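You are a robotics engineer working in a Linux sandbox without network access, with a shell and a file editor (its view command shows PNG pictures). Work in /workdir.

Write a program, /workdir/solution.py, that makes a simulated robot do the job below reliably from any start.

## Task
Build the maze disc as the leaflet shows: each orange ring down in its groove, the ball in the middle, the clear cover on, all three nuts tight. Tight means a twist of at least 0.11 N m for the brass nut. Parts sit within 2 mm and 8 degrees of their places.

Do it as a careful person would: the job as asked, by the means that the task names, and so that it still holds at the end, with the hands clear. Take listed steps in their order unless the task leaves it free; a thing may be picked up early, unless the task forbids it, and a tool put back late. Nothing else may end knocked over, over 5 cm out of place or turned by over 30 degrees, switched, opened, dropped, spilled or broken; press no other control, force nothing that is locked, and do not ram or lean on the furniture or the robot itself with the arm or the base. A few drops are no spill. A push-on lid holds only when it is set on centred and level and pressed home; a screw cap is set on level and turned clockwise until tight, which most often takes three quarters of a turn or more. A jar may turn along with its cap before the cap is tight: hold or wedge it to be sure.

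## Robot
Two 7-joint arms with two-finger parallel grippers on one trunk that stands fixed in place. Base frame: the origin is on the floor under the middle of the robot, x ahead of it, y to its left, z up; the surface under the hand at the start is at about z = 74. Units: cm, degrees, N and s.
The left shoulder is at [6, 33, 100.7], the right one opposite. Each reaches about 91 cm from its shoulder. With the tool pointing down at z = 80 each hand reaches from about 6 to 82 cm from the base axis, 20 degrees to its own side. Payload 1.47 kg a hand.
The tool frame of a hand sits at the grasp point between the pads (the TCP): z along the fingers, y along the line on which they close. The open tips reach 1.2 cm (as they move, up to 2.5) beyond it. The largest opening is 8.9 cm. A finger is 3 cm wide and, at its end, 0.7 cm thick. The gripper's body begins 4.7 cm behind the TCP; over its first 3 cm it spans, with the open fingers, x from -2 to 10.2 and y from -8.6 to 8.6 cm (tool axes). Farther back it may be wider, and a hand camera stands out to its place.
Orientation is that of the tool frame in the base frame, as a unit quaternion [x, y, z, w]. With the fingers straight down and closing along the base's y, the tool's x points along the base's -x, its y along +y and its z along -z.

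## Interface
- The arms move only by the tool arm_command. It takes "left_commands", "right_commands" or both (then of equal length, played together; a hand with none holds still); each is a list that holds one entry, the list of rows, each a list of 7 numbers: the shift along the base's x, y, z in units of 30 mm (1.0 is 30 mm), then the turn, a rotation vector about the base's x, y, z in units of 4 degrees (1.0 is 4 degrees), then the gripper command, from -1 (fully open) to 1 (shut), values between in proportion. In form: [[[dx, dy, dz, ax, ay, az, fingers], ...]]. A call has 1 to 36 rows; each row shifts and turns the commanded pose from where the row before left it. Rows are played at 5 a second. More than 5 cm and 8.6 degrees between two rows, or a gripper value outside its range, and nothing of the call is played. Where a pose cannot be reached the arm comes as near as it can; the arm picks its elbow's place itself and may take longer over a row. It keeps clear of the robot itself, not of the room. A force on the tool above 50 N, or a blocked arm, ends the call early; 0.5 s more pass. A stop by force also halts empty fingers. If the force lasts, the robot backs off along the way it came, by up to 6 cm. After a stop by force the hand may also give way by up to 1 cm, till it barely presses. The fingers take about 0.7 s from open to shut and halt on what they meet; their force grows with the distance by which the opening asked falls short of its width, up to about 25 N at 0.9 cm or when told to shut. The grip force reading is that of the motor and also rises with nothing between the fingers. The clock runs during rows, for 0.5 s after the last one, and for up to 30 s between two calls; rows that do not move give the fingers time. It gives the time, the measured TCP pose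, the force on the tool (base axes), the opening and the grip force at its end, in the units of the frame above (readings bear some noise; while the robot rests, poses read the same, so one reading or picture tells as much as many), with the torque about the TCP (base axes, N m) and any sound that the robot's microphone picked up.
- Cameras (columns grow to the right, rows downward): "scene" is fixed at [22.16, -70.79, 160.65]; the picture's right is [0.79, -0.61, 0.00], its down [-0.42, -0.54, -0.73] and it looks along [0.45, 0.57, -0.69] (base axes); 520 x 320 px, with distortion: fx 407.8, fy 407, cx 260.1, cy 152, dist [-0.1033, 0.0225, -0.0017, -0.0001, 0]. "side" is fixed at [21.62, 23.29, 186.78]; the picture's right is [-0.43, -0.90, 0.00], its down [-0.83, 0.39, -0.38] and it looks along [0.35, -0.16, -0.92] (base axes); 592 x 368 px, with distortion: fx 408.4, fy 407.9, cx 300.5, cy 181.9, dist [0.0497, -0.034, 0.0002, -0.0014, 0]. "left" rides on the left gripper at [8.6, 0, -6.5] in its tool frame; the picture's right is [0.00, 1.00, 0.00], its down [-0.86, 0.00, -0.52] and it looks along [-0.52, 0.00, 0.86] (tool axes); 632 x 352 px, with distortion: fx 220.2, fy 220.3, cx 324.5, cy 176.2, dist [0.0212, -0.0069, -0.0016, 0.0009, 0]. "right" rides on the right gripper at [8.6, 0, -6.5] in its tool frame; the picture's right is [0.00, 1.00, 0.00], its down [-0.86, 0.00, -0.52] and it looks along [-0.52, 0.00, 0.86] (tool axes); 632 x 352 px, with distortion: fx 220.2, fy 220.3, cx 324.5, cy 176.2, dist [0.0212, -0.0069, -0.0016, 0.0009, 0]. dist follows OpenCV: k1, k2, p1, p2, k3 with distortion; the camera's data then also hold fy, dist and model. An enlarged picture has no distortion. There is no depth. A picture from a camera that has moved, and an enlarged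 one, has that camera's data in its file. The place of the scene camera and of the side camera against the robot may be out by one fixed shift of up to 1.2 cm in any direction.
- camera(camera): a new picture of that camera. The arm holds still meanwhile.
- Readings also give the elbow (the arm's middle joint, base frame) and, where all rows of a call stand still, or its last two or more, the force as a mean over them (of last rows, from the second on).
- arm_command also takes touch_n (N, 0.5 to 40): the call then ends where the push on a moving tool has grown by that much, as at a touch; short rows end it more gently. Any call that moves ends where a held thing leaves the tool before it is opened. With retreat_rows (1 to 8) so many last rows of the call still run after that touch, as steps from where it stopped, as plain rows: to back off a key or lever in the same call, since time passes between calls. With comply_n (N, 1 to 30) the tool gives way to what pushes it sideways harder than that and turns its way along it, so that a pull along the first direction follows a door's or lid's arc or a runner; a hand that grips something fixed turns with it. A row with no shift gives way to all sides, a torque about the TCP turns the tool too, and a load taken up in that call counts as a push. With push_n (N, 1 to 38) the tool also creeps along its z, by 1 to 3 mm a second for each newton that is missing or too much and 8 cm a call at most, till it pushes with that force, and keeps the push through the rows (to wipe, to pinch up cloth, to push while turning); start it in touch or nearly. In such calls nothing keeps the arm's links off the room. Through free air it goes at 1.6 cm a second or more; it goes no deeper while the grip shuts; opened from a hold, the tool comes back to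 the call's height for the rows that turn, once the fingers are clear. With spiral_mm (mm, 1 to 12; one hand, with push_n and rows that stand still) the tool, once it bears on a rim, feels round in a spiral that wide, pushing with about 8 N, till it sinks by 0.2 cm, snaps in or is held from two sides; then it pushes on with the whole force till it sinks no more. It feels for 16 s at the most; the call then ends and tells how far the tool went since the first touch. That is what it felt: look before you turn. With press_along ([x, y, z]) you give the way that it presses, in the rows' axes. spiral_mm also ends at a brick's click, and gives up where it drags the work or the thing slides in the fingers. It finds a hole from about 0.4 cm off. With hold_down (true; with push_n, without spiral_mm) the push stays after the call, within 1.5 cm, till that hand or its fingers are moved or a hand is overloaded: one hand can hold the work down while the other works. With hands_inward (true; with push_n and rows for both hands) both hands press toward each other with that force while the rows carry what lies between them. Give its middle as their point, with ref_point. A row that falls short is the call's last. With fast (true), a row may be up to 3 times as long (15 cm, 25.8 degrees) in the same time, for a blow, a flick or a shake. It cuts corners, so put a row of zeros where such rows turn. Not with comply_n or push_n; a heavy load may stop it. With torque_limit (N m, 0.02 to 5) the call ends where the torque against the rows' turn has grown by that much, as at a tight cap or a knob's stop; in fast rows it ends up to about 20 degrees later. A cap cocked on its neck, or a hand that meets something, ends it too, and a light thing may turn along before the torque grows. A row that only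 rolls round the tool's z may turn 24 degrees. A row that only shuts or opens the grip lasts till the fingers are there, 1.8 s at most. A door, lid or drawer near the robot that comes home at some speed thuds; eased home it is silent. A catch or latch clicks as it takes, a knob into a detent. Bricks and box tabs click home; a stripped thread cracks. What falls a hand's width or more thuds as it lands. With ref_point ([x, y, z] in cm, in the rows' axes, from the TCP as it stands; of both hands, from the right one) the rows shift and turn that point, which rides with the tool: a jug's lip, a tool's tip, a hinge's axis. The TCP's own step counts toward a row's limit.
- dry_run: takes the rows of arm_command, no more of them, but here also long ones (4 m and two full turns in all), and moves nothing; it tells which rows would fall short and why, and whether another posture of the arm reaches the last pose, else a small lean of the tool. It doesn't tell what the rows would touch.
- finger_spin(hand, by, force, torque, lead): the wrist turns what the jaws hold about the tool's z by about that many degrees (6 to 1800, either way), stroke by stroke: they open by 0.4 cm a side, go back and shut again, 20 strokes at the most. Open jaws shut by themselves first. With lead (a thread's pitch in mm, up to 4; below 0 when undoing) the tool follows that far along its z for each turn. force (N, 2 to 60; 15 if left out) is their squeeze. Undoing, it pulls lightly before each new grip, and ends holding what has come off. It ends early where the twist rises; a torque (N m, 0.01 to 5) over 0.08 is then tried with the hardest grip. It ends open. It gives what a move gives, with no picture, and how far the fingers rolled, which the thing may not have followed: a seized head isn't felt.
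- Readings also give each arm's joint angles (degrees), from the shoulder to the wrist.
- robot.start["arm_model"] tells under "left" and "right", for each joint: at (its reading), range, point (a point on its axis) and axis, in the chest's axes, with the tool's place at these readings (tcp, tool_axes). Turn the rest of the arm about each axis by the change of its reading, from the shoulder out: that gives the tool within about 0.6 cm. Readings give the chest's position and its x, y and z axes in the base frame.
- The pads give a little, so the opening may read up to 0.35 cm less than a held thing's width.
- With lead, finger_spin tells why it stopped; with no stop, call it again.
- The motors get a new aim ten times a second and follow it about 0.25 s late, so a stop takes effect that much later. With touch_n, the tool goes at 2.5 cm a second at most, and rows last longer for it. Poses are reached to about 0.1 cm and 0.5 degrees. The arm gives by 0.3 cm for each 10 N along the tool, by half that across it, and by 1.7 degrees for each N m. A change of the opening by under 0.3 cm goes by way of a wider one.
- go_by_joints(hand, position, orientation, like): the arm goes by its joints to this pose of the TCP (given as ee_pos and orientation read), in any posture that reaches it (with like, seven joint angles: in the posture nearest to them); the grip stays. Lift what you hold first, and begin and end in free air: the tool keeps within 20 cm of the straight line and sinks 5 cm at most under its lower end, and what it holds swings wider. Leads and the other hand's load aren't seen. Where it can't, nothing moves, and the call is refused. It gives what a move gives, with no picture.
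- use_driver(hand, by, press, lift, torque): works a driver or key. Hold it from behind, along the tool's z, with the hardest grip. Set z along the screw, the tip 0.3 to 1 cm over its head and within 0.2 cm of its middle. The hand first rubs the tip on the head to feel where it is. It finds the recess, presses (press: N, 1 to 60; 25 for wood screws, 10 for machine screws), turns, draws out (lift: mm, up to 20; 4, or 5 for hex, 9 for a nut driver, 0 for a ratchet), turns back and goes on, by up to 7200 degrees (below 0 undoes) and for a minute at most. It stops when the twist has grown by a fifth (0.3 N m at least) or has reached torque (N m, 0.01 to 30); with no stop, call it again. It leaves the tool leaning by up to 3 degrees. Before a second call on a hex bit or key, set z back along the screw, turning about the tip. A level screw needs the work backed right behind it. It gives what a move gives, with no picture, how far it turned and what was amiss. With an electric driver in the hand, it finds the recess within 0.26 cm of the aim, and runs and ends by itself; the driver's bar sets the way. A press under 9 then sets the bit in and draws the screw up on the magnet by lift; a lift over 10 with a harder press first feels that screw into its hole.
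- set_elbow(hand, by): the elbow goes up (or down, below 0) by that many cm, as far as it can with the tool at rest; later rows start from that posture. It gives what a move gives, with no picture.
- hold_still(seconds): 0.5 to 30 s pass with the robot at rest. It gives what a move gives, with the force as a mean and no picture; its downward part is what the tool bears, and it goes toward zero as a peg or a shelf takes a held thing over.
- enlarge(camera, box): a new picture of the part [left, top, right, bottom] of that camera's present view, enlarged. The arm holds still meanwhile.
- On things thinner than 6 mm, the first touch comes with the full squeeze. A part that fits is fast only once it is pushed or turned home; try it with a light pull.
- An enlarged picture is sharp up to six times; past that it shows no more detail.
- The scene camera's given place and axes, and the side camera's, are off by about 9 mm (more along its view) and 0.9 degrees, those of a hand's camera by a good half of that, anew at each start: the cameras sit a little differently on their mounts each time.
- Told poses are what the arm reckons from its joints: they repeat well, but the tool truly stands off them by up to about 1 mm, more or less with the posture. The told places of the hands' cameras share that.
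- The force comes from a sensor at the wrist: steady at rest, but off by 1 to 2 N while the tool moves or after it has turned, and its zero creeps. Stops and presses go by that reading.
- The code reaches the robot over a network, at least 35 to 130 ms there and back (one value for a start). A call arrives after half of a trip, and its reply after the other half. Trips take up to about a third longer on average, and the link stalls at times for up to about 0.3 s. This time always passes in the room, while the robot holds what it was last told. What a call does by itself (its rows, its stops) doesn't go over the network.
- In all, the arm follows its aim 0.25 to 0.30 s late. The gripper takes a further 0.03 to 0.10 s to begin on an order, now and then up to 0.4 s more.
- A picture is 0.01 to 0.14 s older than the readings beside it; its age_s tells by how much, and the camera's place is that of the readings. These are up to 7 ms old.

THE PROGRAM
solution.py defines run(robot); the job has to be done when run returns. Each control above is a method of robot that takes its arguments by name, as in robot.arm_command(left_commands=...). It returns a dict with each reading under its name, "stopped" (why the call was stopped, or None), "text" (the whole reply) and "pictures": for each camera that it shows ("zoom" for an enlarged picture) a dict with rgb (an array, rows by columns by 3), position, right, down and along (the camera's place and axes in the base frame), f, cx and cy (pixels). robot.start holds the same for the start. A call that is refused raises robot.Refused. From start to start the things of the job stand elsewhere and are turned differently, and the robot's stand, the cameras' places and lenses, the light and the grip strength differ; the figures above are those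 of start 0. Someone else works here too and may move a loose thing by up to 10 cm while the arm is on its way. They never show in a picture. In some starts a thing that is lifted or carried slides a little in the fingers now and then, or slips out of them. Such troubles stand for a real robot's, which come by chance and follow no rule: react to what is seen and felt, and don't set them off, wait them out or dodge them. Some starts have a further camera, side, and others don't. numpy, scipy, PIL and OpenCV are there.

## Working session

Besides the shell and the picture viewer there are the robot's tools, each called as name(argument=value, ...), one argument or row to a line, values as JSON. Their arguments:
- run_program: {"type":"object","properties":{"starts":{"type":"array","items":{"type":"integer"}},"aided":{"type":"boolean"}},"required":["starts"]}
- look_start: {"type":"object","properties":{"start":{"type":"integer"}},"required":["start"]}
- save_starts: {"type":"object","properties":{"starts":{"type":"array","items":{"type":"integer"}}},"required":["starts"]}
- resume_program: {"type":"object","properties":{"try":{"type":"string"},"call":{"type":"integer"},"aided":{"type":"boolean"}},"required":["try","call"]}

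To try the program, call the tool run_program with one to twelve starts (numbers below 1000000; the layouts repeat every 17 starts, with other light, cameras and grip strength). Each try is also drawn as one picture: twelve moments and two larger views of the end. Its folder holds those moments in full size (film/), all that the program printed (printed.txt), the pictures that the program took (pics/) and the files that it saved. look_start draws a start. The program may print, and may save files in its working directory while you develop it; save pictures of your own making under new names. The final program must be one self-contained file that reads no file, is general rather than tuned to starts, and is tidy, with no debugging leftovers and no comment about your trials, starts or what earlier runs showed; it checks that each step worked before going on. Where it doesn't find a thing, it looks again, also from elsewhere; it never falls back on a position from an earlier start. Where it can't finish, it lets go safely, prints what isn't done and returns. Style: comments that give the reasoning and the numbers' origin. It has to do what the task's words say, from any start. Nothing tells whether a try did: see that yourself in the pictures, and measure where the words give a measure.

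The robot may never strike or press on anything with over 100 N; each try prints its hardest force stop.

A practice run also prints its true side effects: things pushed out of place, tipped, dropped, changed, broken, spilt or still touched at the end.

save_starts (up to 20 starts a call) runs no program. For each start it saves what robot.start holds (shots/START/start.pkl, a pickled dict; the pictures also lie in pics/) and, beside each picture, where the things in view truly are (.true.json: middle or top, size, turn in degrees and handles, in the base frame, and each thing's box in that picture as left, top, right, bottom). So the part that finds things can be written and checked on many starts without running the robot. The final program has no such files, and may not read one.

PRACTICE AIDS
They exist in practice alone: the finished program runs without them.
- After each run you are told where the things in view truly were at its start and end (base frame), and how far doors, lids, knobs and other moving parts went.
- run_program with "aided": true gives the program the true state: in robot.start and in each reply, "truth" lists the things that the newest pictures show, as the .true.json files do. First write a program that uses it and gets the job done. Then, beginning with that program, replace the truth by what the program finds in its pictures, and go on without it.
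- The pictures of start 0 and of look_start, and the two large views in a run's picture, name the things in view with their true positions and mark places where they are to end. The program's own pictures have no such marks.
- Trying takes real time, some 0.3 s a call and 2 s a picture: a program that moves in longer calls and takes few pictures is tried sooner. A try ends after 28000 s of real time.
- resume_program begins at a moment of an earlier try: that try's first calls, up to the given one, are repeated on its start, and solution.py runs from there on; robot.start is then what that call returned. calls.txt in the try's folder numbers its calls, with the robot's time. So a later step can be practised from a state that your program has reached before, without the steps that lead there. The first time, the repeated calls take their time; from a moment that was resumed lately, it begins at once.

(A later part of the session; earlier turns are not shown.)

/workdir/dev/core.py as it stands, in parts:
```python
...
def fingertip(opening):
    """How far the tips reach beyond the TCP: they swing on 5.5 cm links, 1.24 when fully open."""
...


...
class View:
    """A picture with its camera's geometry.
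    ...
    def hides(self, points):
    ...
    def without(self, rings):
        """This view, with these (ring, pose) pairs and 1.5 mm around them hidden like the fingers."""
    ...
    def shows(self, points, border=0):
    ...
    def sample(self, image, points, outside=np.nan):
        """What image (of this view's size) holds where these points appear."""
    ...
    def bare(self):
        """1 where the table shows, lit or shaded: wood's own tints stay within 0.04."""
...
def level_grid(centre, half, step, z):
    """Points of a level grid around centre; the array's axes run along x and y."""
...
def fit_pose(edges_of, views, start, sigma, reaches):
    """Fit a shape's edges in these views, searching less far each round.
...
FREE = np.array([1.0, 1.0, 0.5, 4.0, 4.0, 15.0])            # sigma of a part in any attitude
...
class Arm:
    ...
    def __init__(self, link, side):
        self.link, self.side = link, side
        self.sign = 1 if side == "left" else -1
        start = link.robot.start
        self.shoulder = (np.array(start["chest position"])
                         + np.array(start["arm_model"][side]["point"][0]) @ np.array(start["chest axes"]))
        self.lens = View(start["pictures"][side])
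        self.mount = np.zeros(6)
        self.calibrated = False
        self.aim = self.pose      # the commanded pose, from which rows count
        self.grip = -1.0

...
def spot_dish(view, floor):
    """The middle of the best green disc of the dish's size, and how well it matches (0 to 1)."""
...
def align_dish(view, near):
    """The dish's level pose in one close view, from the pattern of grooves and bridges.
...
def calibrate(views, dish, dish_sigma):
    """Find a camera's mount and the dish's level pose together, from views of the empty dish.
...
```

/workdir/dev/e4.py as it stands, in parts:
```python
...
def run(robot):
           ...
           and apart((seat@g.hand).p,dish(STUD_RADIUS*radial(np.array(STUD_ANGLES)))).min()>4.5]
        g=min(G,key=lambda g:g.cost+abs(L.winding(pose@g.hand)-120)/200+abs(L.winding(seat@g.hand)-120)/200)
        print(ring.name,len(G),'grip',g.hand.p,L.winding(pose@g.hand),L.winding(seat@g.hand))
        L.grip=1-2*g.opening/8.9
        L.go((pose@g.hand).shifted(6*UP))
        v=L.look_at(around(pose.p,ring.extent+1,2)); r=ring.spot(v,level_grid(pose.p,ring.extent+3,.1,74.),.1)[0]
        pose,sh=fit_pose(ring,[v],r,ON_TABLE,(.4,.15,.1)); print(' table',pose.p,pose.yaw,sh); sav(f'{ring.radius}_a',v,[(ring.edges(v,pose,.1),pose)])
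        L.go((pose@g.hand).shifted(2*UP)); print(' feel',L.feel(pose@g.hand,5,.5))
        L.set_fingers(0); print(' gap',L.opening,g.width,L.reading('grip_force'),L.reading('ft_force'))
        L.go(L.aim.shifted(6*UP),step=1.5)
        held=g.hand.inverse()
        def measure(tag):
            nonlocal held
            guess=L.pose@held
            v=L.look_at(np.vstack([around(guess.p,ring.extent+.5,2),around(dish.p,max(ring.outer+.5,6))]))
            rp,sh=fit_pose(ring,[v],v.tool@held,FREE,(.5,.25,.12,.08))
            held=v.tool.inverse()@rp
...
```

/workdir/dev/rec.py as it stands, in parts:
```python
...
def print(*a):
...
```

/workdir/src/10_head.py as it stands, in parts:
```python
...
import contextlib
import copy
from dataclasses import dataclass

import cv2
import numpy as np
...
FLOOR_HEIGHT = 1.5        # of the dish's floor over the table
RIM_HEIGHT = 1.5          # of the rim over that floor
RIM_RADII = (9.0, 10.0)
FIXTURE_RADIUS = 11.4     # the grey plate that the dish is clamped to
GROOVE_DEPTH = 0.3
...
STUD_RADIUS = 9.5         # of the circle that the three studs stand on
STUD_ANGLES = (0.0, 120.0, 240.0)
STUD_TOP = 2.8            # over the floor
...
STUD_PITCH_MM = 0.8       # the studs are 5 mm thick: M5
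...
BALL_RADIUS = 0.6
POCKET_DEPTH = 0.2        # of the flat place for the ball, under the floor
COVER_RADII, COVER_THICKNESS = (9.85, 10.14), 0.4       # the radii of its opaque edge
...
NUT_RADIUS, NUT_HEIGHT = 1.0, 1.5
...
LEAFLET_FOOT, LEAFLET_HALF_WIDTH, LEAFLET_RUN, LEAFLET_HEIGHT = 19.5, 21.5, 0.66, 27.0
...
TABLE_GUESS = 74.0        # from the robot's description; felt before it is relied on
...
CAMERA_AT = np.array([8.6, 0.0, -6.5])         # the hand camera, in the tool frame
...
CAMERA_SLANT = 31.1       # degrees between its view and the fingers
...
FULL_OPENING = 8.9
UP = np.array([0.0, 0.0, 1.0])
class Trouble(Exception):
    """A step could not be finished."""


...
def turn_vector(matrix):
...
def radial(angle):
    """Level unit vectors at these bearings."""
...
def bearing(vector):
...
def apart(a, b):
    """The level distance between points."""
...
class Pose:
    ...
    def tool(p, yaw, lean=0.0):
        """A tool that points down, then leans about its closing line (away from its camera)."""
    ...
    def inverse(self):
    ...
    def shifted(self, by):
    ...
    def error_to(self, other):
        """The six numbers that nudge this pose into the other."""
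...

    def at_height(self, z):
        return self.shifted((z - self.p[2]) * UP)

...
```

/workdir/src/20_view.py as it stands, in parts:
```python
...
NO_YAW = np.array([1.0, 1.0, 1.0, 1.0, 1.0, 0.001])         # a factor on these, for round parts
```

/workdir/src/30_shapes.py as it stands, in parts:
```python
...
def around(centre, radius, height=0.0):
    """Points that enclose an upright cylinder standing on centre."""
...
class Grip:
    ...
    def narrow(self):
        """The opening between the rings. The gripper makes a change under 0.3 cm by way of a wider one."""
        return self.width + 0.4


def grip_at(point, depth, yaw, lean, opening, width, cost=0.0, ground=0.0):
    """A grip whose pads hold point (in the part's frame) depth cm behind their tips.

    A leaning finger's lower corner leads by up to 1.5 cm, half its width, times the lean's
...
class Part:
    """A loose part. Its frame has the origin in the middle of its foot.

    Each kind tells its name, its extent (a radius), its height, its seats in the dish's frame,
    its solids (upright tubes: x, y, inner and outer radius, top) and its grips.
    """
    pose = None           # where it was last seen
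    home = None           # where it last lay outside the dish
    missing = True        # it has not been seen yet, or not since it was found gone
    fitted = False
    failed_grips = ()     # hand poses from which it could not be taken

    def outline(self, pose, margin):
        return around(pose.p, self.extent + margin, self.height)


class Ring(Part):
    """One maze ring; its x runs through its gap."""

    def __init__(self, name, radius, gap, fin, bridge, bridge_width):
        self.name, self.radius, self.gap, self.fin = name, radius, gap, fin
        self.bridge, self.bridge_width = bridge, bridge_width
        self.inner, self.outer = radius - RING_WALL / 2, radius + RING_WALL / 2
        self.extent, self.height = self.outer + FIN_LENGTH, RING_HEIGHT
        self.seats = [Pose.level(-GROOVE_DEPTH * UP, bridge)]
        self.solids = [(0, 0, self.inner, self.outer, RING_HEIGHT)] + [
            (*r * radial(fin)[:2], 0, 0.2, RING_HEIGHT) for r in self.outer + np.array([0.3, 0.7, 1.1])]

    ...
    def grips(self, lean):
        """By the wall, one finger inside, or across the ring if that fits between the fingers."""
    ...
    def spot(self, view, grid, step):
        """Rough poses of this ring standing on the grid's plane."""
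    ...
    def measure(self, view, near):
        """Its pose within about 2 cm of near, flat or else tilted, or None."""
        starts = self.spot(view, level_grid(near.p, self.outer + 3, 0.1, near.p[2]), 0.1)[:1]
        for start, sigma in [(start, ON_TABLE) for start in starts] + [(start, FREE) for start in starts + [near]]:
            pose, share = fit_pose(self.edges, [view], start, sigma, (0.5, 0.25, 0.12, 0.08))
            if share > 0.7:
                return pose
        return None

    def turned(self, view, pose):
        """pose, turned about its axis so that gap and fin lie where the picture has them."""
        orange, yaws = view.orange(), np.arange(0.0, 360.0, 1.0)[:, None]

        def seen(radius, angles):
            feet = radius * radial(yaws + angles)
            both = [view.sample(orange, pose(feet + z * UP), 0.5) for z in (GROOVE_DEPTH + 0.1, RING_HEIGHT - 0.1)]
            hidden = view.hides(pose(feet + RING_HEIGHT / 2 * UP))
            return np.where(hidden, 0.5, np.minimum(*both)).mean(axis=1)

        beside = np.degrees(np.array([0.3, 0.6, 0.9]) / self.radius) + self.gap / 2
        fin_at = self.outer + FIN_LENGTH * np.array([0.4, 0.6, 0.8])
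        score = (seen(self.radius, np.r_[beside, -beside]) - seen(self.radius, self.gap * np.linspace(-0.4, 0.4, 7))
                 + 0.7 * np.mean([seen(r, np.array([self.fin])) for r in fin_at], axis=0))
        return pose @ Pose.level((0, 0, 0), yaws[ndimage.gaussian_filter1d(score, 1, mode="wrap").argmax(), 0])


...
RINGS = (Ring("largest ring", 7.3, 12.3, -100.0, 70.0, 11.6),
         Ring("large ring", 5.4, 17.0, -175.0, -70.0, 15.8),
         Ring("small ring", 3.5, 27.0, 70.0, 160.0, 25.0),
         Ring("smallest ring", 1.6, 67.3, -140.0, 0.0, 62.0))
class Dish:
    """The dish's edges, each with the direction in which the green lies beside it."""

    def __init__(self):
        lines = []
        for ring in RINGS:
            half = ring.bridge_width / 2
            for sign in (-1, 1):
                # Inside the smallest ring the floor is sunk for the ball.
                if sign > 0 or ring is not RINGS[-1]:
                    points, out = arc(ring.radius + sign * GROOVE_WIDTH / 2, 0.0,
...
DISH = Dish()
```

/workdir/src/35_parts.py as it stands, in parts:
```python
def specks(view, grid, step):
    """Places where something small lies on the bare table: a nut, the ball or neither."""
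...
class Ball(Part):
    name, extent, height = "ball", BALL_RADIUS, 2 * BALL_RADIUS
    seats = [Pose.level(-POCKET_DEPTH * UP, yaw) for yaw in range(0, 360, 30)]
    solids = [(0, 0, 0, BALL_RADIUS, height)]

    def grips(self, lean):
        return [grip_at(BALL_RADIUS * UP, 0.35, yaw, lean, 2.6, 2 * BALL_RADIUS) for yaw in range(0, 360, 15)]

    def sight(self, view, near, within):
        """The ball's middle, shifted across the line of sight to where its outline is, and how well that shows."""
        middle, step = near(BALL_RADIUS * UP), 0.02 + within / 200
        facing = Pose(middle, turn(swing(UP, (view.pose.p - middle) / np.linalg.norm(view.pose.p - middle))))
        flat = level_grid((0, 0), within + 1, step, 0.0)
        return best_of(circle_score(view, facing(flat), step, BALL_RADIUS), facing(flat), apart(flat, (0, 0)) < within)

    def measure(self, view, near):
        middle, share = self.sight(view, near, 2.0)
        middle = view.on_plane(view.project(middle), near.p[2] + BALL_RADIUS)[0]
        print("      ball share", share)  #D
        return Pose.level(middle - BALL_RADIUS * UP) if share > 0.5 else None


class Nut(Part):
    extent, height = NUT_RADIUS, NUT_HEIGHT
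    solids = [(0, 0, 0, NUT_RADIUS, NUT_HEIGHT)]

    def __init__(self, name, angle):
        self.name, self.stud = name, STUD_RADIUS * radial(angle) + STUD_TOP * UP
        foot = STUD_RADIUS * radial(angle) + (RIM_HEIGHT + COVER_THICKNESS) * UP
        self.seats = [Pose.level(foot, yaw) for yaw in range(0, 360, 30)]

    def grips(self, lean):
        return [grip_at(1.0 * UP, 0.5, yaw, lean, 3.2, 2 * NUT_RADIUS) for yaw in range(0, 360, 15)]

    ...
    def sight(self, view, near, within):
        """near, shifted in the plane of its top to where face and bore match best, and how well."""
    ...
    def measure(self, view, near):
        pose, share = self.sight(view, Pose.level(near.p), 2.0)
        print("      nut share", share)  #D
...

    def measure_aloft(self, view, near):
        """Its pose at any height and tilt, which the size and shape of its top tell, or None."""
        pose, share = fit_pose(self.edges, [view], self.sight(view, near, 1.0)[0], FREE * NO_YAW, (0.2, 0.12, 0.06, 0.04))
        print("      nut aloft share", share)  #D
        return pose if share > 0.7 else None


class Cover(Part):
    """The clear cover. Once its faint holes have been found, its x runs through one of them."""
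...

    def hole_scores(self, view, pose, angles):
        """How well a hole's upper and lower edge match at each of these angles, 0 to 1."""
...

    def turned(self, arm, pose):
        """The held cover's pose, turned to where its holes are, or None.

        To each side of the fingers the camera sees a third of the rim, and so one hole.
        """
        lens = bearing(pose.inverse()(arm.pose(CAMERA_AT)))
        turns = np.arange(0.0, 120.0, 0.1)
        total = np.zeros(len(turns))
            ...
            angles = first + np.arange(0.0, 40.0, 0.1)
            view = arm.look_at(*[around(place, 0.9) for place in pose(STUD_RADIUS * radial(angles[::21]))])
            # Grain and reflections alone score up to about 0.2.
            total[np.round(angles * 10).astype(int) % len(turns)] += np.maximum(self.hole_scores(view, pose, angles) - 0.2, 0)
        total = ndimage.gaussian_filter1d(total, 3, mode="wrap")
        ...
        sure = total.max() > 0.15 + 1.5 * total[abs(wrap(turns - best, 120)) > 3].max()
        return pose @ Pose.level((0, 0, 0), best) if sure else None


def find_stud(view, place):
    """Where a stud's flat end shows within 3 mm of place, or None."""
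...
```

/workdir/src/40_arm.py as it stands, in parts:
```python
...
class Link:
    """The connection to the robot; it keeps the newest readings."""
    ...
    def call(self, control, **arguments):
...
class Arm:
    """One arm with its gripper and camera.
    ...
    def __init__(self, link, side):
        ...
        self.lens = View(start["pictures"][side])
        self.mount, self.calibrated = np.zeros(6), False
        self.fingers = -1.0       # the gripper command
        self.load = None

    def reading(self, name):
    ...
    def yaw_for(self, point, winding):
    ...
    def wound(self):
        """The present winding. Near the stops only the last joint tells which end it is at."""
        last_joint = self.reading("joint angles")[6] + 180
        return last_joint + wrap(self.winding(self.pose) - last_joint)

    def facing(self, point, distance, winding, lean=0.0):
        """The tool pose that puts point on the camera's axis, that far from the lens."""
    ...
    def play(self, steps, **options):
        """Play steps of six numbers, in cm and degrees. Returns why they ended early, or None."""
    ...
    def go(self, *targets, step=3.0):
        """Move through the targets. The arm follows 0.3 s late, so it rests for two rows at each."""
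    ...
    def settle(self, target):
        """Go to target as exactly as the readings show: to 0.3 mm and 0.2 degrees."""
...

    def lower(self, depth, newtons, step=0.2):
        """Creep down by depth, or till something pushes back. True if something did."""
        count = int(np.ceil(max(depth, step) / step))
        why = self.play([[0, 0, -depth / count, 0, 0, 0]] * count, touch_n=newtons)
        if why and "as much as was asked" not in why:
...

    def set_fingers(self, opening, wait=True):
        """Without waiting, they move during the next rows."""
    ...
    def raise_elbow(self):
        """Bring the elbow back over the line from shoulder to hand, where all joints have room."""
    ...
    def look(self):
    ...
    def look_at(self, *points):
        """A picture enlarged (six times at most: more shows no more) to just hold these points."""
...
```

```bash
cd /workdir && cat > src/60_bench.py <<'E'
# ---------------------------------------------------------------------------- the bench
def hand_points(opening):
    """Points on the outside of the hand, in the tool frame."""
    fingers = [[x, side * (opening / 2 + y), fingertip(opening) - z] for x in np.linspace(-1.5, 1.5, 11)
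               for side in (-1, 1) for y, z in ((0, 0), (0.35, 0), (0.7, 0), (1.3, 1.3), (3.6, 3.8))]
    body = [[x, y, -4.7] for x in np.linspace(-2, 10.2, 7) for y in np.linspace(-8.6, 8.6, 9)]
    return np.vstack([fingers, body, around(CAMERA_AT, 3.5, 1.5), around(-20 * UP, 8)])


class Bench:
    """What is known of the table and of the things on it."""
    CELL = 0.5
    HALF_AREA = (32.0, 56.0)      # around the dish; beyond it are the table's edges and another kit

    def __init__(self):
        self.rings = [copy.copy(ring) for ring in RINGS]
        self.ball, self.cover = Ball(), Cover()
        self.nuts = [Nut(f"nut {number}", angle) for number, angle in enumerate(STUD_ANGLES, 1)]
        self.parts = [*self.rings, self.ball, self.cover, *self.nuts]
        self.table = TABLE_GUESS
        self.dish = self.cells = self.bare = None

    def set_dish(self, dish):
        self.dish, self.table = dish, dish.p[2] - FLOOR_HEIGHT
        self.cells = level_grid(dish.p, self.HALF_AREA, self.CELL, self.table)
        self.bare = np.zeros(self.cells.shape[:2], bool)

    @property
    def level(self):
        """The TCP's height on its way: fingers and load, 3.5 cm lower, clear studs and knob (4.9 cm)."""
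        return self.table + 9.5

    @property
    def clear_x(self):
        """Up to here the hand may roll as it likes: with the largest ring it sweeps 16 cm, and at
        that height the leaflet has leaned back by 4."""
        return self.dish.p[0] + LEAFLET_FOOT - 13 if self.dish else np.inf

    def over(self, hand):
        """The hand, drawn back along its fingers to the height at which it travels."""
        return hand.backed(max(self.level - hand.p[2], 0) / -hand.R[2, 2])

    def in_dish(self, point):
        return apart(point, self.dish.p) < RIM_RADII[1]

    def ground(self, point):
        """The height at which something would lie at that point."""
        if not self.in_dish(point):
            return self.table
        return self.dish.p[2] + self.cover.fitted * (RIM_HEIGHT + COVER_THICKNESS)

    def others(self, part):
        return [other for other in self.parts if other is not part and not other.missing]

    def rings_beside(self, part):
        return [(ring, ring.pose) for ring in self.others(part) if ring in self.rings]

    def gaps(self, points, part=None):
        """The distance of each point from the dish, the leaflet and all known parts but this one."""
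        things = [(self.dish, DISH.solids)] + [(other.pose, other.solids) for other in self.others(part)]
        centres = np.array([pose([x, y, top]) for pose, solids in things for x, y, _, _, top in solids])
        inner, outer = np.array([solid[2:4] for _, solids in things for solid in solids]).T
        radius = apart(points[:, None], centres)
        tubes = np.hypot(np.maximum(np.maximum(inner - radius, radius - outer), 0),
                         np.maximum(points[:, 2:] - centres[:, 2], 0))
        x, y, z = (points - [*self.dish.p[:2], self.table]).T
        leaflet = np.hypot(np.maximum(abs(y) - LEAFLET_HALF_WIDTH, 0),
                           np.maximum(LEAFLET_FOOT + LEAFLET_RUN * z - x, 0) / np.hypot(1, LEAFLET_RUN))
        return np.minimum(tubes.min(axis=1), leaflet)

    def note_bare(self, view, centre, radius):
        seen = (apart(self.cells, centre) < radius) & view.shows(self.cells, 3) & ~view.hides(self.cells)
        self.bare[seen] = view.sample(view.bare(), self.cells, 0.0)[seen] > 0.5

    def free_places(self, part):
        """Places 2 cm apart where the part and the fingers fit on bare table, and the room to spare."""
        room = self.CELL * ndimage.distance_transform_edt(np.pad(ndimage.median_filter(self.bare, 3), 1))[1:-1, 1:-1]
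        for other in self.others(part):
            room = np.minimum(room, apart(self.cells, other.pose.p) - other.extent)
        cells, spare = self.cells[::4, ::4], room[::4, ::4] - max(part.extent + 1.5, 4.0)
        free = (spare >= 0) & (cells[..., 0] <= self.clear_x)
        return cells[free], spare[free]


E
cat > src/70_hands.py <<'E'
# ---------------------------------------------------------------- finding and handling
@dataclass
class Load:
    part: Part
    grip: Grip
    held: Pose            # the part in the tool frame


def cheapest(options):
    """The rest of the (cost, ...) tuple with the least cost, or None if all cost infinitely much."""
    best = min(options, key=lambda option: option[0], default=(np.inf,))
    return best[1:] if np.isfinite(best[0]) else None


class Hands:
    """Both arms at the bench: how they get about, find a part, pick it up and put it down."""

    def __init__(self, robot):
        self.link, self.bench = Link(robot), Bench()
        self.arms = [Arm(self.link, side) for side in ("left", "right")]
        self.builder = None

    # ---- getting about
    def travel(self, arm, target):
        """Draw back, cross at a safe height and come down to target. The other arm makes way first."""
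        for other in self.arms:
            if other is not arm:
                self.park(other)
        self.cross(arm, target)

    def cross(self, arm, target):
        bench = self.bench
        ends = [bench.over(arm.pose), bench.over(target)]
        # Near the leaflet the hand only moves straight toward it or away from it.
        leave, arrive = (end.shifted([min(bench.clear_x - end.p[0], 0), 0, 0]) for end in ends)
        if arm.load is None and abs(arm.reading("joint angles")[2]) > 35:
            # A move by joints may sink by 5 cm.
            arm.go(ends[0], leave, leave.at_height(max(leave.p[2], bench.level + 7)))
            arm.raise_elbow()
            arm.go(arrive, ends[1], target)
        elif np.linalg.norm(ends[0].error_to(ends[1]) / [1, 1, 1, 5, 5, 5]) < 2:
            arm.go(*ends, target)
        else:
            arm.go(ends[0], leave, arrive, ends[1], target)

    def park(self, arm):
        """Out to its own side, beyond the other arm's reach, and far enough out not to fold up."""
        place = arm.shoulder + [34, 32 * arm.sign, 0]
        if apart(arm.pose.p, place) > 2:
            self.cross(arm, Pose.tool(place, arm.yaw_for(place, 30)))

    def nearest_arm(self, point):
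        return min(self.arms, key=lambda arm: apart(arm.shoulder, point))

    def strain(self, arm, hand, opening, part=None):
        """How awkward a hand pose is: a few units, or infinite if it is out of reach or blocked."""
        slack, winding = min(arm.slack(hand), arm.slack(self.bench.over(hand))), arm.winding(hand)
        # The last joint stops 5 degrees short of a full turn, and the elbow's place adds up to 17.
        if slack < 0.5 or abs(winding - 180) > 158:
            return np.inf
        gap = self.bench.gaps(hand(hand_points(opening)), part).min()
        return 3 / (slack + 0.5) + ((winding - 180) / 140) ** 4 + 0.5 / gap if gap > 0.08 else np.inf

    def look_down(self, arm, point, distance):
        """Bring the camera straight over point, or as near to that as the arm and the leaflet allow."""
        arm.set_fingers(FULL_OPENING, wait=False)
        for back in range(0, 40, 4):
            below = point + back * radial(bearing(arm.shoulder - point))
            # Fingers slanting inward suit near places, fingers slanting outward far ones.
            poses = [arm.facing(below, distance, winding, -CAMERA_SLANT) for winding in (25, 180)]
            best = cheapest((abs(arm.slack(pose) - 15), pose) for pose in poses if arm.slack(pose) > 3
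                            and self.bench.gaps(pose(hand_points(FULL_OPENING))).min() > 1.5)
            if best:
                return self.travel(arm, *best)
        raise Trouble("the camera cannot get over the table")

    # ---- finding
    def scan(self, point, distance=30.0):
        """Look at the table within 20 cm of point, and note what is bare and which missing parts are there."""
        bench, arm, step = self.bench, self.nearest_arm(point), 0.15
        self.look_down(arm, np.r_[point[:2], bench.table], distance)
        view = arm.look()
        bench.note_bare(view, point, 28)
        grid = level_grid(point, 30, step, bench.table)

        def worth_a_look(poses):
            return [pose for pose in poses if (abs(pose.p - point)[:2] < 20).all()
                    and (abs(pose.p - bench.dish.p)[:2] < bench.HALF_AREA).all()]

        for part in (*bench.rings, bench.cover):
            for pose in worth_a_look(part.spot(view, grid, step) if part.missing else []):
                if part.missing:
                    self.identify(arm, [part], pose)
        for pose in worth_a_look(specks(view, grid, step)):
            small = [part for part in (*bench.nuts, bench.ball) if part.missing]
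            if small and bench.gaps(pose.p[None])[0] > 0.8:
                self.identify(arm, small, pose)

    def identify(self, arm, parts, near):
        """Take a close look at near, and tell whether one of these parts lies there."""
        view = arm.look_at(parts[0].outline(near, 2.5)).without(self.bench.rings_beside(None))
        for part in {type(part): part for part in reversed(parts)}.values():
            pose = part.measure(view, near)
            print("    identify", part.name, near.p, pose and (pose.p, round(pose.yaw, 1), round(pose.tilt, 1)))  #D
            if pose and not any(type(other) is type(part) and other not in self.bench.rings
                                and apart(other.pose.p, pose.p) < 1.5 for other in self.bench.others(part)):
                part.pose, part.missing = pose, False
                return

    def stations(self, xs, ys):
        return [self.bench.dish.p + [x, y, 0] for y in ys for x in xs]

    def survey(self):
        """One pass over the whole table, in tiles of 28 by 24 cm that each picture overlaps well."""
        for point in self.stations([-14], (-12, 12, 36)) + self.stations([14], (36, 12, -12, -36)) + self.stations([-14], [-36]):
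            self.scan(point)

    def search(self, part):
        """Look where it last was, then all around, and then again from nearer and from in between."""
        last = (part.pose or self.bench.dish).p
        passes = [([last], 30), (self.stations((-14, 14), (-36, -12, 12, 36)), 30),
                  (self.stations((-24, 0, 24), (-48, -24, 0, 24, 48)), 22)]
        for points, distance in passes:
            for point in sorted(points, key=lambda point: apart(point, last)):
                self.scan(point, distance)
                if not part.missing:
                    return
        raise Hopeless(f"the {part.name} is nowhere to be seen")

    # ---- planning
    def opening_for(self, grip, pose):
        return grip.narrow if self.bench.in_dish(pose.p) else grip.opening

    def taking_cost(self, arm, part, pose, grip):
        hand = pose @ grip.hand
        failures = sum(np.linalg.norm(hand.error_to(failed) / [2, 2, 2, 25, 25, 25]) < 1 for failed in part.failed_grips)
        return grip.cost + 5 * failures + self.strain(arm, hand, self.opening_for(grip, pose), part)

    def seat_for(self, part, grip, hand):
        """The cost of the builder's best way to put the part in (hand is in the part's frame), and that seat."""
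        seats = [self.bench.dish @ seat for seat in part.seats]
        return min(((self.strain(self.builder, seat @ hand, grip.narrow, part), seat) for seat in seats),
                   key=lambda option: option[0])

    def straight_way(self, part, pose):
        """The builder and its best grip from straight above that serves at the seat too, or None."""
        costs = [(self.taking_cost(self.builder, part, pose, grip), grip) for grip in part.grips(0)]
        return cheapest((cost + self.seat_for(part, grip, grip.hand)[0], self.builder, grip)
                        for cost, grip in costs if np.isfinite(cost))

    def any_way(self, part):
        """The best arm and grip to pick the part up at all. Leaning 40 degrees adds 15 cm of reach."""
        return cheapest((self.taking_cost(arm, part, part.pose, grip), arm, grip) for arm in self.arms
                        for lean in (0, -10, -20, -30, -40, 10, 20) for grip in part.grips(lean))

    def resting_place(self, arm):
        """A free place for the arm's load, from which the builder can take it, or None."""
        part, grip = arm.load.part, arm.load.grip
        now = arm.pose @ arm.load.held
        places, spare = self.bench.free_places(part)
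        costs = (apart(places, now.p) / 20 + 3 / (spare + 1) + abs(apart(places, self.builder.shoulder) - 56) / 6
                 + np.maximum(48 - apart(places, arm.shoulder), 0) / 3)
        poses = (Pose.level(place, now.yaw + bearing(place - arm.shoulder) - bearing(now.p - arm.shoulder) + roll)
                 for place in places[np.argsort(costs)] for roll in (0, 40, -40))
        reached = (pose for pose in poses if self.strain(arm, pose @ grip.hand, grip.opening, part) < 4)
        return next((pose for pose in itertools.islice(reached, 60) if self.straight_way(part, pose)), None)

    # ---- picking up and putting down
    def fetch(self, part):
        """End with the builder holding the part from straight above."""
        for _ in range(10):
            if part.missing:
                self.search(part)
            way = self.straight_way(part, part.pose)
            if way:
                if self.take(part, *way):
                    return
                continue
            # It has to be moved first. Parts have left the table since it was last seen.
            shoulder = self.builder.shoulder
            self.scan(shoulder + 56 * radial(bearing(part.pose.p - shoulder)))
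            way = self.any_way(part)
            if not way:
                raise Hopeless(f"no hand can get at the {part.name}")
            if self.take(part, *way):
                place = self.resting_place(way[0])
                if not place:
                    raise Trouble(f"there is no free place for the {part.name}")
                self.put_down(way[0], place)
        raise Trouble(f"the {part.name} is never where it was seen")

    def take(self, part, arm, grip):
        """Pick the part up. False if the last look shows it elsewhere, which needs a new plan."""
        bench, planned = self.bench, part.pose @ grip.hand
        print(f"  take {part.name} {arm.side} at {planned.p} lean {grip.lean} winding {arm.winding(planned):.0f} slack {arm.slack(planned):.1f} t={self.link.readings['clock']}")  #D
        arm.set_fingers(self.opening_for(grip, part.pose), wait=False)
        self.travel(arm, bench.over(planned))
        pose = part.measure(arm.look_at(part.outline(part.pose, 2.5)).without(bench.rings_beside(part)), part.pose)
        print("    look", pose and (pose.p, round(pose.yaw, 1), round(pose.tilt, 1), (pose.p - part.pose.p) * 10), np.array(arm.reading("joint angles")))  #D
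        if pose is None:
            part.missing = True
            return False
        part.pose, hand = pose, pose @ grip.hand
        if not bench.in_dish(pose.p):
            part.home = pose
        if np.linalg.norm(hand.error_to(planned) / [1, 1, 1, 6, 6, 6]) > 1:
            return False

        # No grip is deeper than 1.3 cm, so the fingers are still over the part when they line up.
        arm.settle(hand.backed(1.5))
        blocked = arm.advance(1.5, newtons=4, step=0.4)
        if not blocked:
            arm.settle(hand)
            before = arm.pose
            arm.set_fingers(0)
        print("    grip", blocked, arm.opening, grip.width, arm.reading("grip_force"), arm.pose.error_to(hand)[:3] * 10)  #D
        if blocked or not grip.fits(arm.opening):
            part.failed_grips += (hand,)
            arm.set_fingers(self.opening_for(grip, pose))
            raise Trouble(f"the fingers {'met something on their way to' if blocked else 'did not close on'} the {part.name}")
        # The fingers centre the part between them.
        held = before.inverse() @ pose
        held.p[1] = grip.hand.inverse().p[1]
        arm.load = Load(part, grip, held)
        arm.go(bench.over(arm.pose), step=1.5)
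        return True

    def put_down(self, arm, pose):
        print("  put down", arm.load.part.name, pose.p, round(pose.yaw))  #D
        self.travel(arm, (pose @ arm.load.held.inverse()).backed(2.0))
        arm.advance(2.6, newtons=3)
        part = arm.load.part
        self.let_go(arm, arm.load.grip.opening)
        part.pose = part.home = pose

    def let_go(self, arm, opening):
        """Open and draw back. A hand that pressed springs aside as it opens, so it lines up again first."""
        arm.load.part.pose, rest = arm.pose @ arm.load.held, arm.pose
        arm.load = None
        arm.set_fingers(opening)
        arm.settle(rest.backed(0.1))
        arm.go(self.bench.over(arm.pose), step=1.0)

    def recover(self):
        """After a trouble, end with both hands empty and raised."""
        for arm in self.arms:
            if arm.load and not arm.load.grip.fits(arm.opening):
                part, fell_from = arm.load.part, (arm.pose @ arm.load.held).p
                part.pose, part.missing = Pose.level([*fell_from[:2], self.bench.ground(fell_from)]), True
                arm.load = None
            arm.go(self.bench.over(arm.pose), step=1.0)
            if arm.load:
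                part = arm.load.part
                taken = any(apart(other.pose.p, part.home.p) < other.extent + part.extent for other in self.bench.others(part))
                self.put_down(arm, (taken and self.resting_place(arm)) or part.home)


E
cat > src/80_job.py <<'E'
# ------------------------------------------------------------------------------ the job
class Job(Hands):
    """The leaflet's steps, each followed by its check."""

    # ---- getting ready
    def find_dish(self):
        """Its middle, to about 2 cm. If the arms hide it, they move aside, and then look along the table."""
        def views():
            yield from (View(picture) for picture in self.link.robot.start["pictures"].values())
            for arm in self.arms:
                self.park(arm)
            yield View(self.link.call("camera", camera="scene")["pictures"]["scene"])
            for y in (15, 40, -15, -40):
                point = np.array([58.0, y, TABLE_GUESS])
                arm = self.nearest_arm(point)
                self.travel(arm, arm.facing(point, 40, 25))
                yield arm.look()

        for view in views():
            centre, score = spot_dish(view, TABLE_GUESS + FLOOR_HEIGHT)
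            print("  dish", centre, score)  #D
            if score > 0.7:
                return centre
        raise Hopeless("the dish is nowhere to be seen")

    def views_of_dish(self, arm, centre, stations):
        views = []
        arm.set_fingers(FULL_OPENING, wait=False)
        for winding, lean, distance in stations:
            pose = arm.facing(centre, distance, winding, lean)
            while arm.slack(pose) < 2:
                pose = pose.shifted(radial(bearing(arm.shoulder - centre)))
            self.travel(arm, pose)
            views.append(arm.look_at(around(centre, RIM_RADII[1] + 1.5, RIM_HEIGHT)))
        return views

    def feel_floor(self, arm, centre):
        """The height of the dish's floor, halfway out, where the shut fingers span the grooves."""
        point = centre + 4.5 * radial(bearing(arm.shoulder - centre)) + (3 + fingertip(0)) * UP
        arm.set_fingers(0, wait=False)
        self.travel(arm, Pose.tool(point, arm.yaw_for(point, 30)))
        if not arm.advance(6, newtons=3):
            raise Hopeless("the dish's floor is not where it seems to be")
        return arm.pose.p[2] - fingertip(0)

    def prepare(self):
        """Calibrate both hand cameras on the empty dish, and find the parts."""
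        centre = self.find_dish()
        builder = self.builder = self.nearest_arm(centre)
        helper = next(arm for arm in self.arms if arm is not builder)
        for arm in self.arms:
            arm.raise_elbow()
        # Four rolls tell the camera's shift from the dish's; two leans tell its height from its pitch.
        views = self.views_of_dish(builder, centre, ((25, 0, 21), (110, 0, 21), (200, 0, 21), (290, 0, 21),
                                                     (180, -20, 21), (25, 15, 22)))
        centre[:2] = align_dish(views[0], centre).p[:2]
        centre[2] = self.feel_floor(builder, centre)
        builder.mount, dish, share = calibrate(views, Pose.level(centre), np.array([3, 3, 0.02, 30]))
        print("  calibrated", builder.mount, dish.p, dish.yaw, share)  #D
        if share < 0.7:
            raise Hopeless("the dish's grooves cannot be made out")
        self.bench.set_dish(dish)
        views = self.views_of_dish(helper, dish.p, ((25, 8, 26), (60, 8, 26), (110, 0, 26)))
        helper.mount = calibrate(views, dish, np.array([0.05, 0.05, 0.05, 0.1]))[0]
        print("  calibrated", helper.mount)  #D
        self.survey()
        print("  survey", [(part.name, None if part.missing else part.pose.p) for part in self.bench.parts], self.link.readings["clock"])  #D
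        cv2.imwrite("bare.png", self.bench.bare[::-1, ::-1] * np.uint8(255))  #D

    # ---- what all steps share
    def present(self, part, height):
        """Hold the part that high over its seat, knowing how it sits in the fingers.

        It is measured over the plain table, since one orange ring cannot be told from another
        behind it. Over the dish a look confirms that it has not slid since.
        Returns that look and the seat in the dish's frame.
        """
        arm, bench = self.builder, self.bench
        load, plain = arm.load, arm.pose
        for _ in range(4):
            held = part.gauge(arm, load.held, bench.rings_beside(part))
            off = load.grip.hand @ held if held else None
            print("    gauge", held and (off.p * 10, turn_vector(off.R)))  #D
            if held is None or apart(off.p, (0, 0)) > part.leeway[0] or off.tilt > part.leeway[1]:
                raise Trouble(f"the {part.name} has slid in the fingers")
            load.held = held
            cost, seat = self.seat_for(part, load.grip, held.inverse())
            if not np.isfinite(cost):
                raise Trouble(f"the {part.name} cannot be put in as it is held")
            self.travel(arm, seat.shifted(height * UP) @ held.inverse())
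            view = arm.look_at(part.outline(arm.pose @ held, 0.5), part.outline(seat, 2.0))
            if part.shows_at(view.without(bench.rings_beside(part)), view.tool @ held):
                return view, bench.dish.inverse() @ seat
            self.travel(arm, plain)
        raise Trouble(f"the {part.name} keeps sliding in the fingers")

    def press_home(self, seat, drop, circles):
        """Lower the load onto its seat from drop cm above. While it rides on an edge, press lightly
        and move it in ever wider circles, each a radius and a twist. True once it is within 1 mm."""
        arm = self.builder
        hand = seat @ arm.load.held.inverse()
        arm.settle(hand.shifted(drop * UP))
        arm.advance(drop + 0.5, newtons=5, step=0.1)
        print("    touch", hand.error_to(arm.pose) * [10, 10, 10, 1, 1, 1], arm.reading("ft_force"))  #D
        for radius, twist in [(0, 0), *circles]:
            phase = np.arange(0.0, 721.0, 40.0) if radius else np.zeros(4)
            path = np.c_[radius * radial(phase), np.zeros((len(phase), 2)), twist * np.sin(np.radians(1.5 * phase))]
            why = arm.play(np.diff(path, axis=0, prepend=0, append=0), push_n=6,
                           ref_point=((arm.pose @ arm.load.held).p - arm.pose.p).tolist())
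            print("    circle", radius, why, hand.error_to(arm.pose) * [10, 10, 10, 1, 1, 1], arm.reading("ft_force"))  #D
            if why:
                raise Trouble(f"the {arm.load.part.name} could not be pressed in ({why})")
            if (arm.pose @ arm.load.held).p[2] < seat.p[2] + 0.1:
                return True
        return False

    # ---- the steps
    def fit_ring(self, ring):
        arm, bench = self.builder, self.bench
        # 2.4 cm up, its foot clears the rings that are in.
        view, seat = self.present(ring, 2.4)
        # The dish has a little play on its plate. Seen beside the ring, the arm's own error drops out too.
        view = view.without([(ring, view.tool @ arm.load.held), *bench.rings_beside(ring)])
        dish, share = fit_pose(DISH.edges, [view], bench.dish, np.array([0.1, 0.1, 0.01, 0.01, 0.01, 0.3]), (0.2, 0.1))
        print("    dish", bench.dish.error_to(dish) * [10, 10, 10, 1, 1, 1], share)  #D
        if share > 0.6:
            bench.dish = Pose.level([*dish.p[:2], bench.dish.p[2]], dish.yaw)
        twist = np.degrees(0.05 / ring.radius)
        if not self.press_home(bench.dish @ seat, GROOVE_DEPTH + 0.2, [(0.05 * k, twist * k) for k in (1, 2, 3, 4)]):
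            raise Trouble(f"the {ring.name} does not drop into its groove")
        self.let_go(arm, arm.load.grip.narrow)
        self.check_ring(ring, bench.dish @ seat)

    def check_ring(self, ring, seat):
        """Two looks from opposite sides tell its height: out of the groove it stands 3 mm higher."""
        arm, views = self.builder, []
        arm.set_fingers(FULL_OPENING, wait=False)
        for winding in sorted((30, 200), key=lambda winding: abs(winding - arm.wound())):
            self.travel(arm, arm.facing(seat.p, 20, winding, -8))
            views.append(arm.look_at(ring.outline(seat, 1.0)).without(self.bench.rings_beside(ring)))
        ring.pose, share = fit_pose(ring.upper_edges, views, seat, FREE, (0.4, 0.2, 0.1, 0.08))
        off = seat.inverse() @ ring.pose
        highest = off(around(np.zeros(3), ring.radius))[:, 2].max()
        print("    check", off.p * 10, turn_vector(off.R), highest * 10, share)  #D
        if share < 0.6 or highest > GROOVE_DEPTH / 2 or apart(off.p, (0, 0)) > 0.15:
            raise Trouble(f"the {ring.name} is not down in its groove")
        ring.pose = seat

    def drop_ball(self, ball):
        """The fingers do not fit inside the smallest ring, so the ball falls the last 1.6 cm."""
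        arm, bench = self.builder, self.bench
        seat = bench.dish @ self.present(ball, 2.0)[1]
        arm.settle(seat @ arm.load.held.inverse())
        self.let_go(arm, 2.0)
        pocket = bench.dish.shifted(-POCKET_DEPTH * UP)
        self.look_down(arm, pocket.p, 19)
        pose = ball.measure(arm.look_at(ball.outline(pocket, 2.0)), pocket)
        print("    ball", pose and (pose.p - pocket.p) * 10)  #D
        if pose is None or apart(pose.p, pocket.p) > 0.18:
            raise Hopeless("the ball is not in the middle")
        ball.pose = pose

    def set_cover(self, cover):
        arm, bench = self.builder, self.bench
        above_studs = STUD_TOP - RIM_HEIGHT + 0.3
        seat = bench.dish @ self.present(cover, above_studs + 1.5)[1]
        if not self.press_home(seat, above_studs, [(0.1 * k, 0.7 * k) for k in (1, 2, 3)]):
            raise Trouble("the cover does not drop over the studs")
        self.let_go(arm, arm.load.grip.opening)
        view = arm.look()
        pose, share = fit_pose(cover.edges, [view], seat, FREE * NO_YAW, (0.6, 0.3, 0.15, 0.1))
        print("    cover check", seat.error_to(pose) * [10, 10, 10, 1, 1, 1], share)  #D
        cover.pose = seat

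    def screw_on(self, nut):
        arm, bench = self.builder, self.bench
        view, seat = self.present(nut, 3.0)
        seat, tip = bench.dish @ seat, bench.dish(nut.stud)
        seen = find_stud(view, tip)
        shift = 0 * tip if seen is None else seen - tip
        seat = seat.shifted(shift)
        arm.settle(seat.at_height(tip[2] + 0.3) @ arm.load.held.inverse())
        arm.advance(1.0, newtons=3, step=0.1)
        print("    touch", ((arm.pose @ arm.load.held).p - tip - shift) * 10)  #D
        why = arm.play(np.zeros((3, 6)), push_n=6, spiral_mm=2)
        print("    spiral", why, ((arm.pose @ arm.load.held).p - tip - shift) * 10)  #D
        held, arm.load, nut.pose = arm.load.held, None, seat
        why = None
        # A call makes about three turns; the stud has thread for about six.
        for _ in range(5):
            # Half as much again as the 0.11 N m asked for, since the wrist's reading is rough.
            reply = self.link.call("finger_spin", hand=arm.side, by=1800, torque=0.17, lead=STUD_PITCH_MM)
            why = reply["stopped"]
            print("    spin", why, reply.get("fingers rolled"), ((arm.pose @ held).p - seat.p) * 10, reply.get("sound"), np.array(arm.reading("joint angles")))  #D
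            if why:
                break
        arm.set_fingers(3.2)
        arm.go(bench.over(arm.pose), step=1.0)
        pose = nut.measure_aloft(arm.look_at(nut.outline(seat, 1.5)), seat)
        print("    nut check", pose and seat.error_to(pose) * [10, 10, 10, 1, 1, 1])  #D
        if pose is None:
            nut.missing = True
            raise Trouble(f"{nut.name} is not on its stud")
        if "torque asked" not in (why or "") or abs(pose.p[2] - seat.p[2]) > 0.2:
            raise Hopeless(f"{nut.name} did not come tight on the cover ({why})")

    def complete(self, part, step):
        """Do one step, with fresh attempts after a slip, a missed grip or a failed check."""
        for _ in range(6):
            try:
                self.recover()
                self.fetch(part)
                step(part)
                part.fitted = True
                print(f"FITTED {part.name} t={self.link.readings['clock']}")  #D
                return
            except Trouble as trouble:
                print(f"Trying again: {trouble}.")
        raise Hopeless(f"the {part.name} could not be fitted in six attempts")

    def build(self):
        bench = self.bench
        self.prepare()
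        for ring in bench.rings:
            self.complete(ring, self.fit_ring)
        self.complete(bench.ball, self.drop_ball)
        self.complete(bench.cover, self.set_cover)
        for nut in bench.nuts:
            self.complete(nut, self.screw_on)

    def leave(self):
        """Set down whatever is still held, and take both hands away."""
        for action in (self.recover, *(functools.partial(self.park, arm) for arm in self.arms)):
            with contextlib.suppress(Trouble):
                action()


def run(robot):
    job = Job(robot)
    try:
        job.build()
    except (Trouble, Hopeless) as reason:
        print(f"Stopped: {reason}.")
    job.leave()
    undone = [part.name for part in job.bench.parts if not part.fitted]
    print(f"Not fitted: {', '.join(undone)}." if undone else "The maze disc is built and its nuts are tight.")
E
python3 - <<'E'
def sub(p,a,b,n=1):
    s=open(p).read(); assert a in s,(p,a); open(p,'w').write(s.replace(a,b) if n==0 else s.replace(a,b,n))
H='/workdir/src/10_head.py'
sub(H,"import copy\n","import copy\nimport functools\nimport itertools\n")
sub(H,'''    """A step could not be finished."""
''','''    """An attempt at a step has failed; another may work."""


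class Hopeless(Exception):
    """A step cannot be done."""
''')
sub(H,'''    def at_height(self, z):''','''    def backed(self, distance):
        """A tool, drawn back along its fingers."""
        return self.shifted(-distance * self.R[:, 2])

    def at_height(self, z):''')
A='/workdir/src/40_arm.py'
sub(A,'''    def lower(self, depth, newtons, step=0.2):
        """Creep down by depth, or till something pushes back. True if something did."""
        count = int(np.ceil(max(depth, step) / step))
        why = self.play([[0, 0, -depth / count, 0, 0, 0]] * count, touch_n=newtons)''','''    def advance(self, depth, newtons, step=0.2):
        """Creep along the fingers by depth, or till something pushes back. True if something did."""
        count = int(np.ceil(depth / step))
        why = self.play([[*depth / count * self.pose.R[:, 2], 0, 0, 0]] * count, touch_n=newtons)''')
sub(A,"self.mount, self.calibrated = np.zeros(6), False","self.mount = np.zeros(6)")
S='/workdir/src/30_shapes.py'
sub(S,'''        return self.width + 0.4
''','''        return self.width + 0.4

    def fits(self, opening):
        """Whether shut fingers at this opening hold the part. The pads give by up to 0.35 cm."""
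        return max(self.width - 0.4, 0.2) < opening < self.width + 0.3
''')
sub(S,'''        return around(pose.p, self.extent + margin, self.height)
''','''        return around(pose.p, self.extent + margin, self.height)

    def gauge(self, arm, held, rings):
        """Its pose in the tool frame, within about 1 cm of held, or None. These rings may lie behind it."""
        view = arm.look_at(self.outline(arm.pose @ held, 1.0)).without(rings)
        pose = self.measure_aloft(view, view.tool @ held)
        return pose and view.tool.inverse() @ pose

    def shows_at(self, view, pose):
        """Whether its edges are within about half a millimetre of where this pose has them."""
        share = fit_pose(self.edges, [view], pose, FREE / 1000, (0.12,))[1]
        print("    shows at", share)  #D
        return share > 0.6
''')
sub(S,'''    failed_grips = ()     # hand poses from which it could not be taken
''','''    failed_grips = ()     # hand poses from which it could not be taken
    leeway = (0.6, 8.0)   # cm and degrees by which it may sit off in the fingers and still go in
''')
sub(S,'''    def turned(self, view, pose):''','''    def measure_aloft(self, view, near):
        pose, share = fit_pose(self.edges, [view], near, FREE, (1.0, 0.5, 0.25, 0.12, 0.08))
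        print("      ring aloft share", share)  #D
        return pose if share > 0.7 else None

    def turned(self, view, pose):''')
sub(S,'''            pose, share = fit_pose(self.edges, [view], start, sigma, (0.5, 0.25, 0.12, 0.08))
''','''            pose, share = fit_pose(self.edges, [view], start, sigma, (0.5, 0.25, 0.12, 0.08))
            print("      ring share", share)  #D
''')
sub(S,'''    """The dish's edges, each with the direction in which the green lies beside it."""
''','''    """The dish's edges, each with the direction in which the green lies beside it, and its solids."""
    solids = [(0, 0, 0, FIXTURE_RADIUS, 0.0), (0, 0, *RIM_RADII, RIM_HEIGHT)] + [
        (*STUD_RADIUS * radial(angle)[:2], 0, 0.25, STUD_TOP) for angle in STUD_ANGLES]
''')
P='/workdir/src/35_parts.py'
sub(P,'''    seats = [Pose.level(-POCKET_DEPTH * UP, yaw) for yaw in range(0, 360, 30)]
''','''    # Where it is let go: the fingertips, 0.25 cm over its foot, just clear the smallest ring.
    seats = [Pose.level((RIM_HEIGHT - 0.05) * UP, yaw) for yaw in range(0, 360, 30)]
    leeway = (0.12, 180.0)
''')
sub(P,'''        return Pose.level(middle - BALL_RADIUS * UP) if share > 0.5 else None
''','''        return Pose(middle - BALL_RADIUS * UP, near.R) if share > 0.5 else None

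    def measure_aloft(self, view, near):
        """The pads hide its sides, so less of its outline shows. How far off it is doesn't show at all."""
        middle, share = self.sight(view, near, 0.8)
        print("      ball aloft share", share)  #D
        return near.shifted(middle - near(BALL_RADIUS * UP)) if share > 0.25 else None

    def shows_at(self, view, pose):
        seen = self.measure_aloft(view, pose)
        print("    shows at", seen and (seen.p - pose.p) * 10)  #D
        return seen is not None and np.linalg.norm(seen.p - pose.p) < 0.07
''')
sub(P,"pose, share = self.sight(view, Pose.level(near.p), 2.0)","pose, share = self.sight(view, Pose.level(near.p, near.yaw), 2.0)")
sub(P,'''    solids = [(0, 0, 0, NUT_RADIUS, NUT_HEIGHT)]
''','''    solids = [(0, 0, 0, NUT_RADIUS, NUT_HEIGHT)]
    leeway = (0.15, 3.0)      # the wrist has to roll about the nut's own axis
''')
sub(P,'''    def hole_scores(self''','''    def measure_aloft(self, view, near):
        pose, share = fit_pose(self.edges, [view], near, FREE * NO_YAW, (1.2, 0.6, 0.3, 0.15, 0.1))
        print("      cover aloft share", share)  #D
        return pose if share > 0.6 else None

    def hole_scores(self''')
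sub(P,'''    def turned(self, arm, pose):
        """The held cover's pose, turned to where its holes are, or None.

        To each side of the fingers the camera sees a third of the rim, and so one hole.
        """
        lens = bearing(pose.inverse()(arm.pose(CAMERA_AT)))
''','''    def gauge(self, arm, held, rings):
        """The turn is found too. To each side of the fingers the camera sees a third of the rim, and so one hole."""
        held = super().gauge(arm, held, rings)
        if held is None:
            return None
        lens = bearing(held.inverse()(CAMERA_AT))
''')
sub(P,'''            view = arm.look_at(*[around(place, 0.9) for place in pose(STUD_RADIUS * radial(angles[::21]))])
''','''            view = arm.look_at(*[around(place, 0.9) for place in (arm.pose @ held)(STUD_RADIUS * radial(angles[::21]))])
''')
sub(P,"self.hole_scores(view, pose, angles) - 0.2","self.hole_scores(view, view.tool @ held, angles) - 0.2")
sub(P,"return pose @ Pose.level((0, 0, 0), best) if sure else None","return held @ Pose.level((0, 0, 0), best) if sure else None")
E
cat > mk.sh <<'E'
#!/bin/bash
# mk.sh        -> solution.py with debugging lines and recorder;  mk.sh final -> without
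cat src/[1-8]*.py > dev/core.py
if [ "$1" = final ]; then grep -v '#D$' dev/core.py > solution.py
else cat dev/core.py $1 dev/rec.py > solution.py; fi
python3 -m pyflakes solution.py 2>/dev/null; python3 -m py_compile solution.py
E
./mk.sh; wc solution.py
```

```text
 1740 10655 86363 solution.py
```

```bash
cd /workdir && wc src/* && python3 -m pyflakes solution.py
```

```text
  161   770  5739 src/10_head.py
  315  1861 14386 src/20_view.py
  254  1792 13505 src/30_shapes.py
  172  1316  9804 src/35_parts.py
  165   906  8005 src/40_arm.py
   61   385  3057 src/50_dish.py
   84   534  4331 src/60_bench.py
  257  1515 13455 src/70_hands.py
  246  1456 13088 src/80_job.py
 1715 10535 85370 total
python3.13: No module named pyflakes
```

run_program(
  starts=[0],
)

```text
start 0: the program ran to its end; ended at 757 s after 355 calls; force stops 0; side effects: none; picture: runs/010_start0/film.png
truly, at the start (base frame, cm): smallest maze ring middle [38.8, -2.4, 74.9], turned 154.0 degrees; small maze ring middle [73.7, 38.8, 74.9], turned -110.0 degrees; large maze ring middle [72.8, -37.9, 74.9], turned -28.0 degrees; largest maze ring middle [52.2, -23.5, 74.9], turned -21.0 degrees; steel ball middle [76.3, -21.2, 74.6], turned 94.0 degrees; clear cover middle [50.4, 28.2, 76.1], turned -4.0 degrees; brass nut middle [76.6, 27.7, 74.7], turned 146.0 degrees; brass nut middle [66.0, 14.9, 74.7], turned 161.0 degrees; brass nut middle [73.5, 9.0, 74.7], turned 151.0 degrees; cover rest middle [55.0, 27.0, 74.6], turned -91.0 degrees; maze dish middle [60.5, 2.0, 76.4], turned -90.0 degrees
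truly, at the end (base frame, cm): smallest maze ring middle [60.1, 1.9, 76.0], turned -90.0 degrees; small maze ring middle [60.5, 2.0, 76.0], turned -91.0 degrees; large maze ring middle [60.5, 2.4, 76.0], turned -90.0 degrees; largest maze ring middle [60.6, 2.1, 76.0], turned -89.0 degrees; clear cover middle [50.4, 28.2, 76.1], turned -4.0 degrees; brass nut middle [76.6, 27.7, 74.7], turned 146.0 degrees; brass nut middle [66.0, 14.9, 74.7], turned 161.0 degrees; brass nut middle [73.5, 9.0, 74.7], turned 151.0 degrees; tower pole middle [55.0, 70.0, 76.9], turned -90.0 degrees; lamp module middle [56.0, 60.0, 76.1], turned -90.0 degrees; lamp module middle [67.0, 59.0, 76.1], turned -90.0 degrees; tower lid middle [67.0, 69.5, 74.8], turned -90.0 degrees
```

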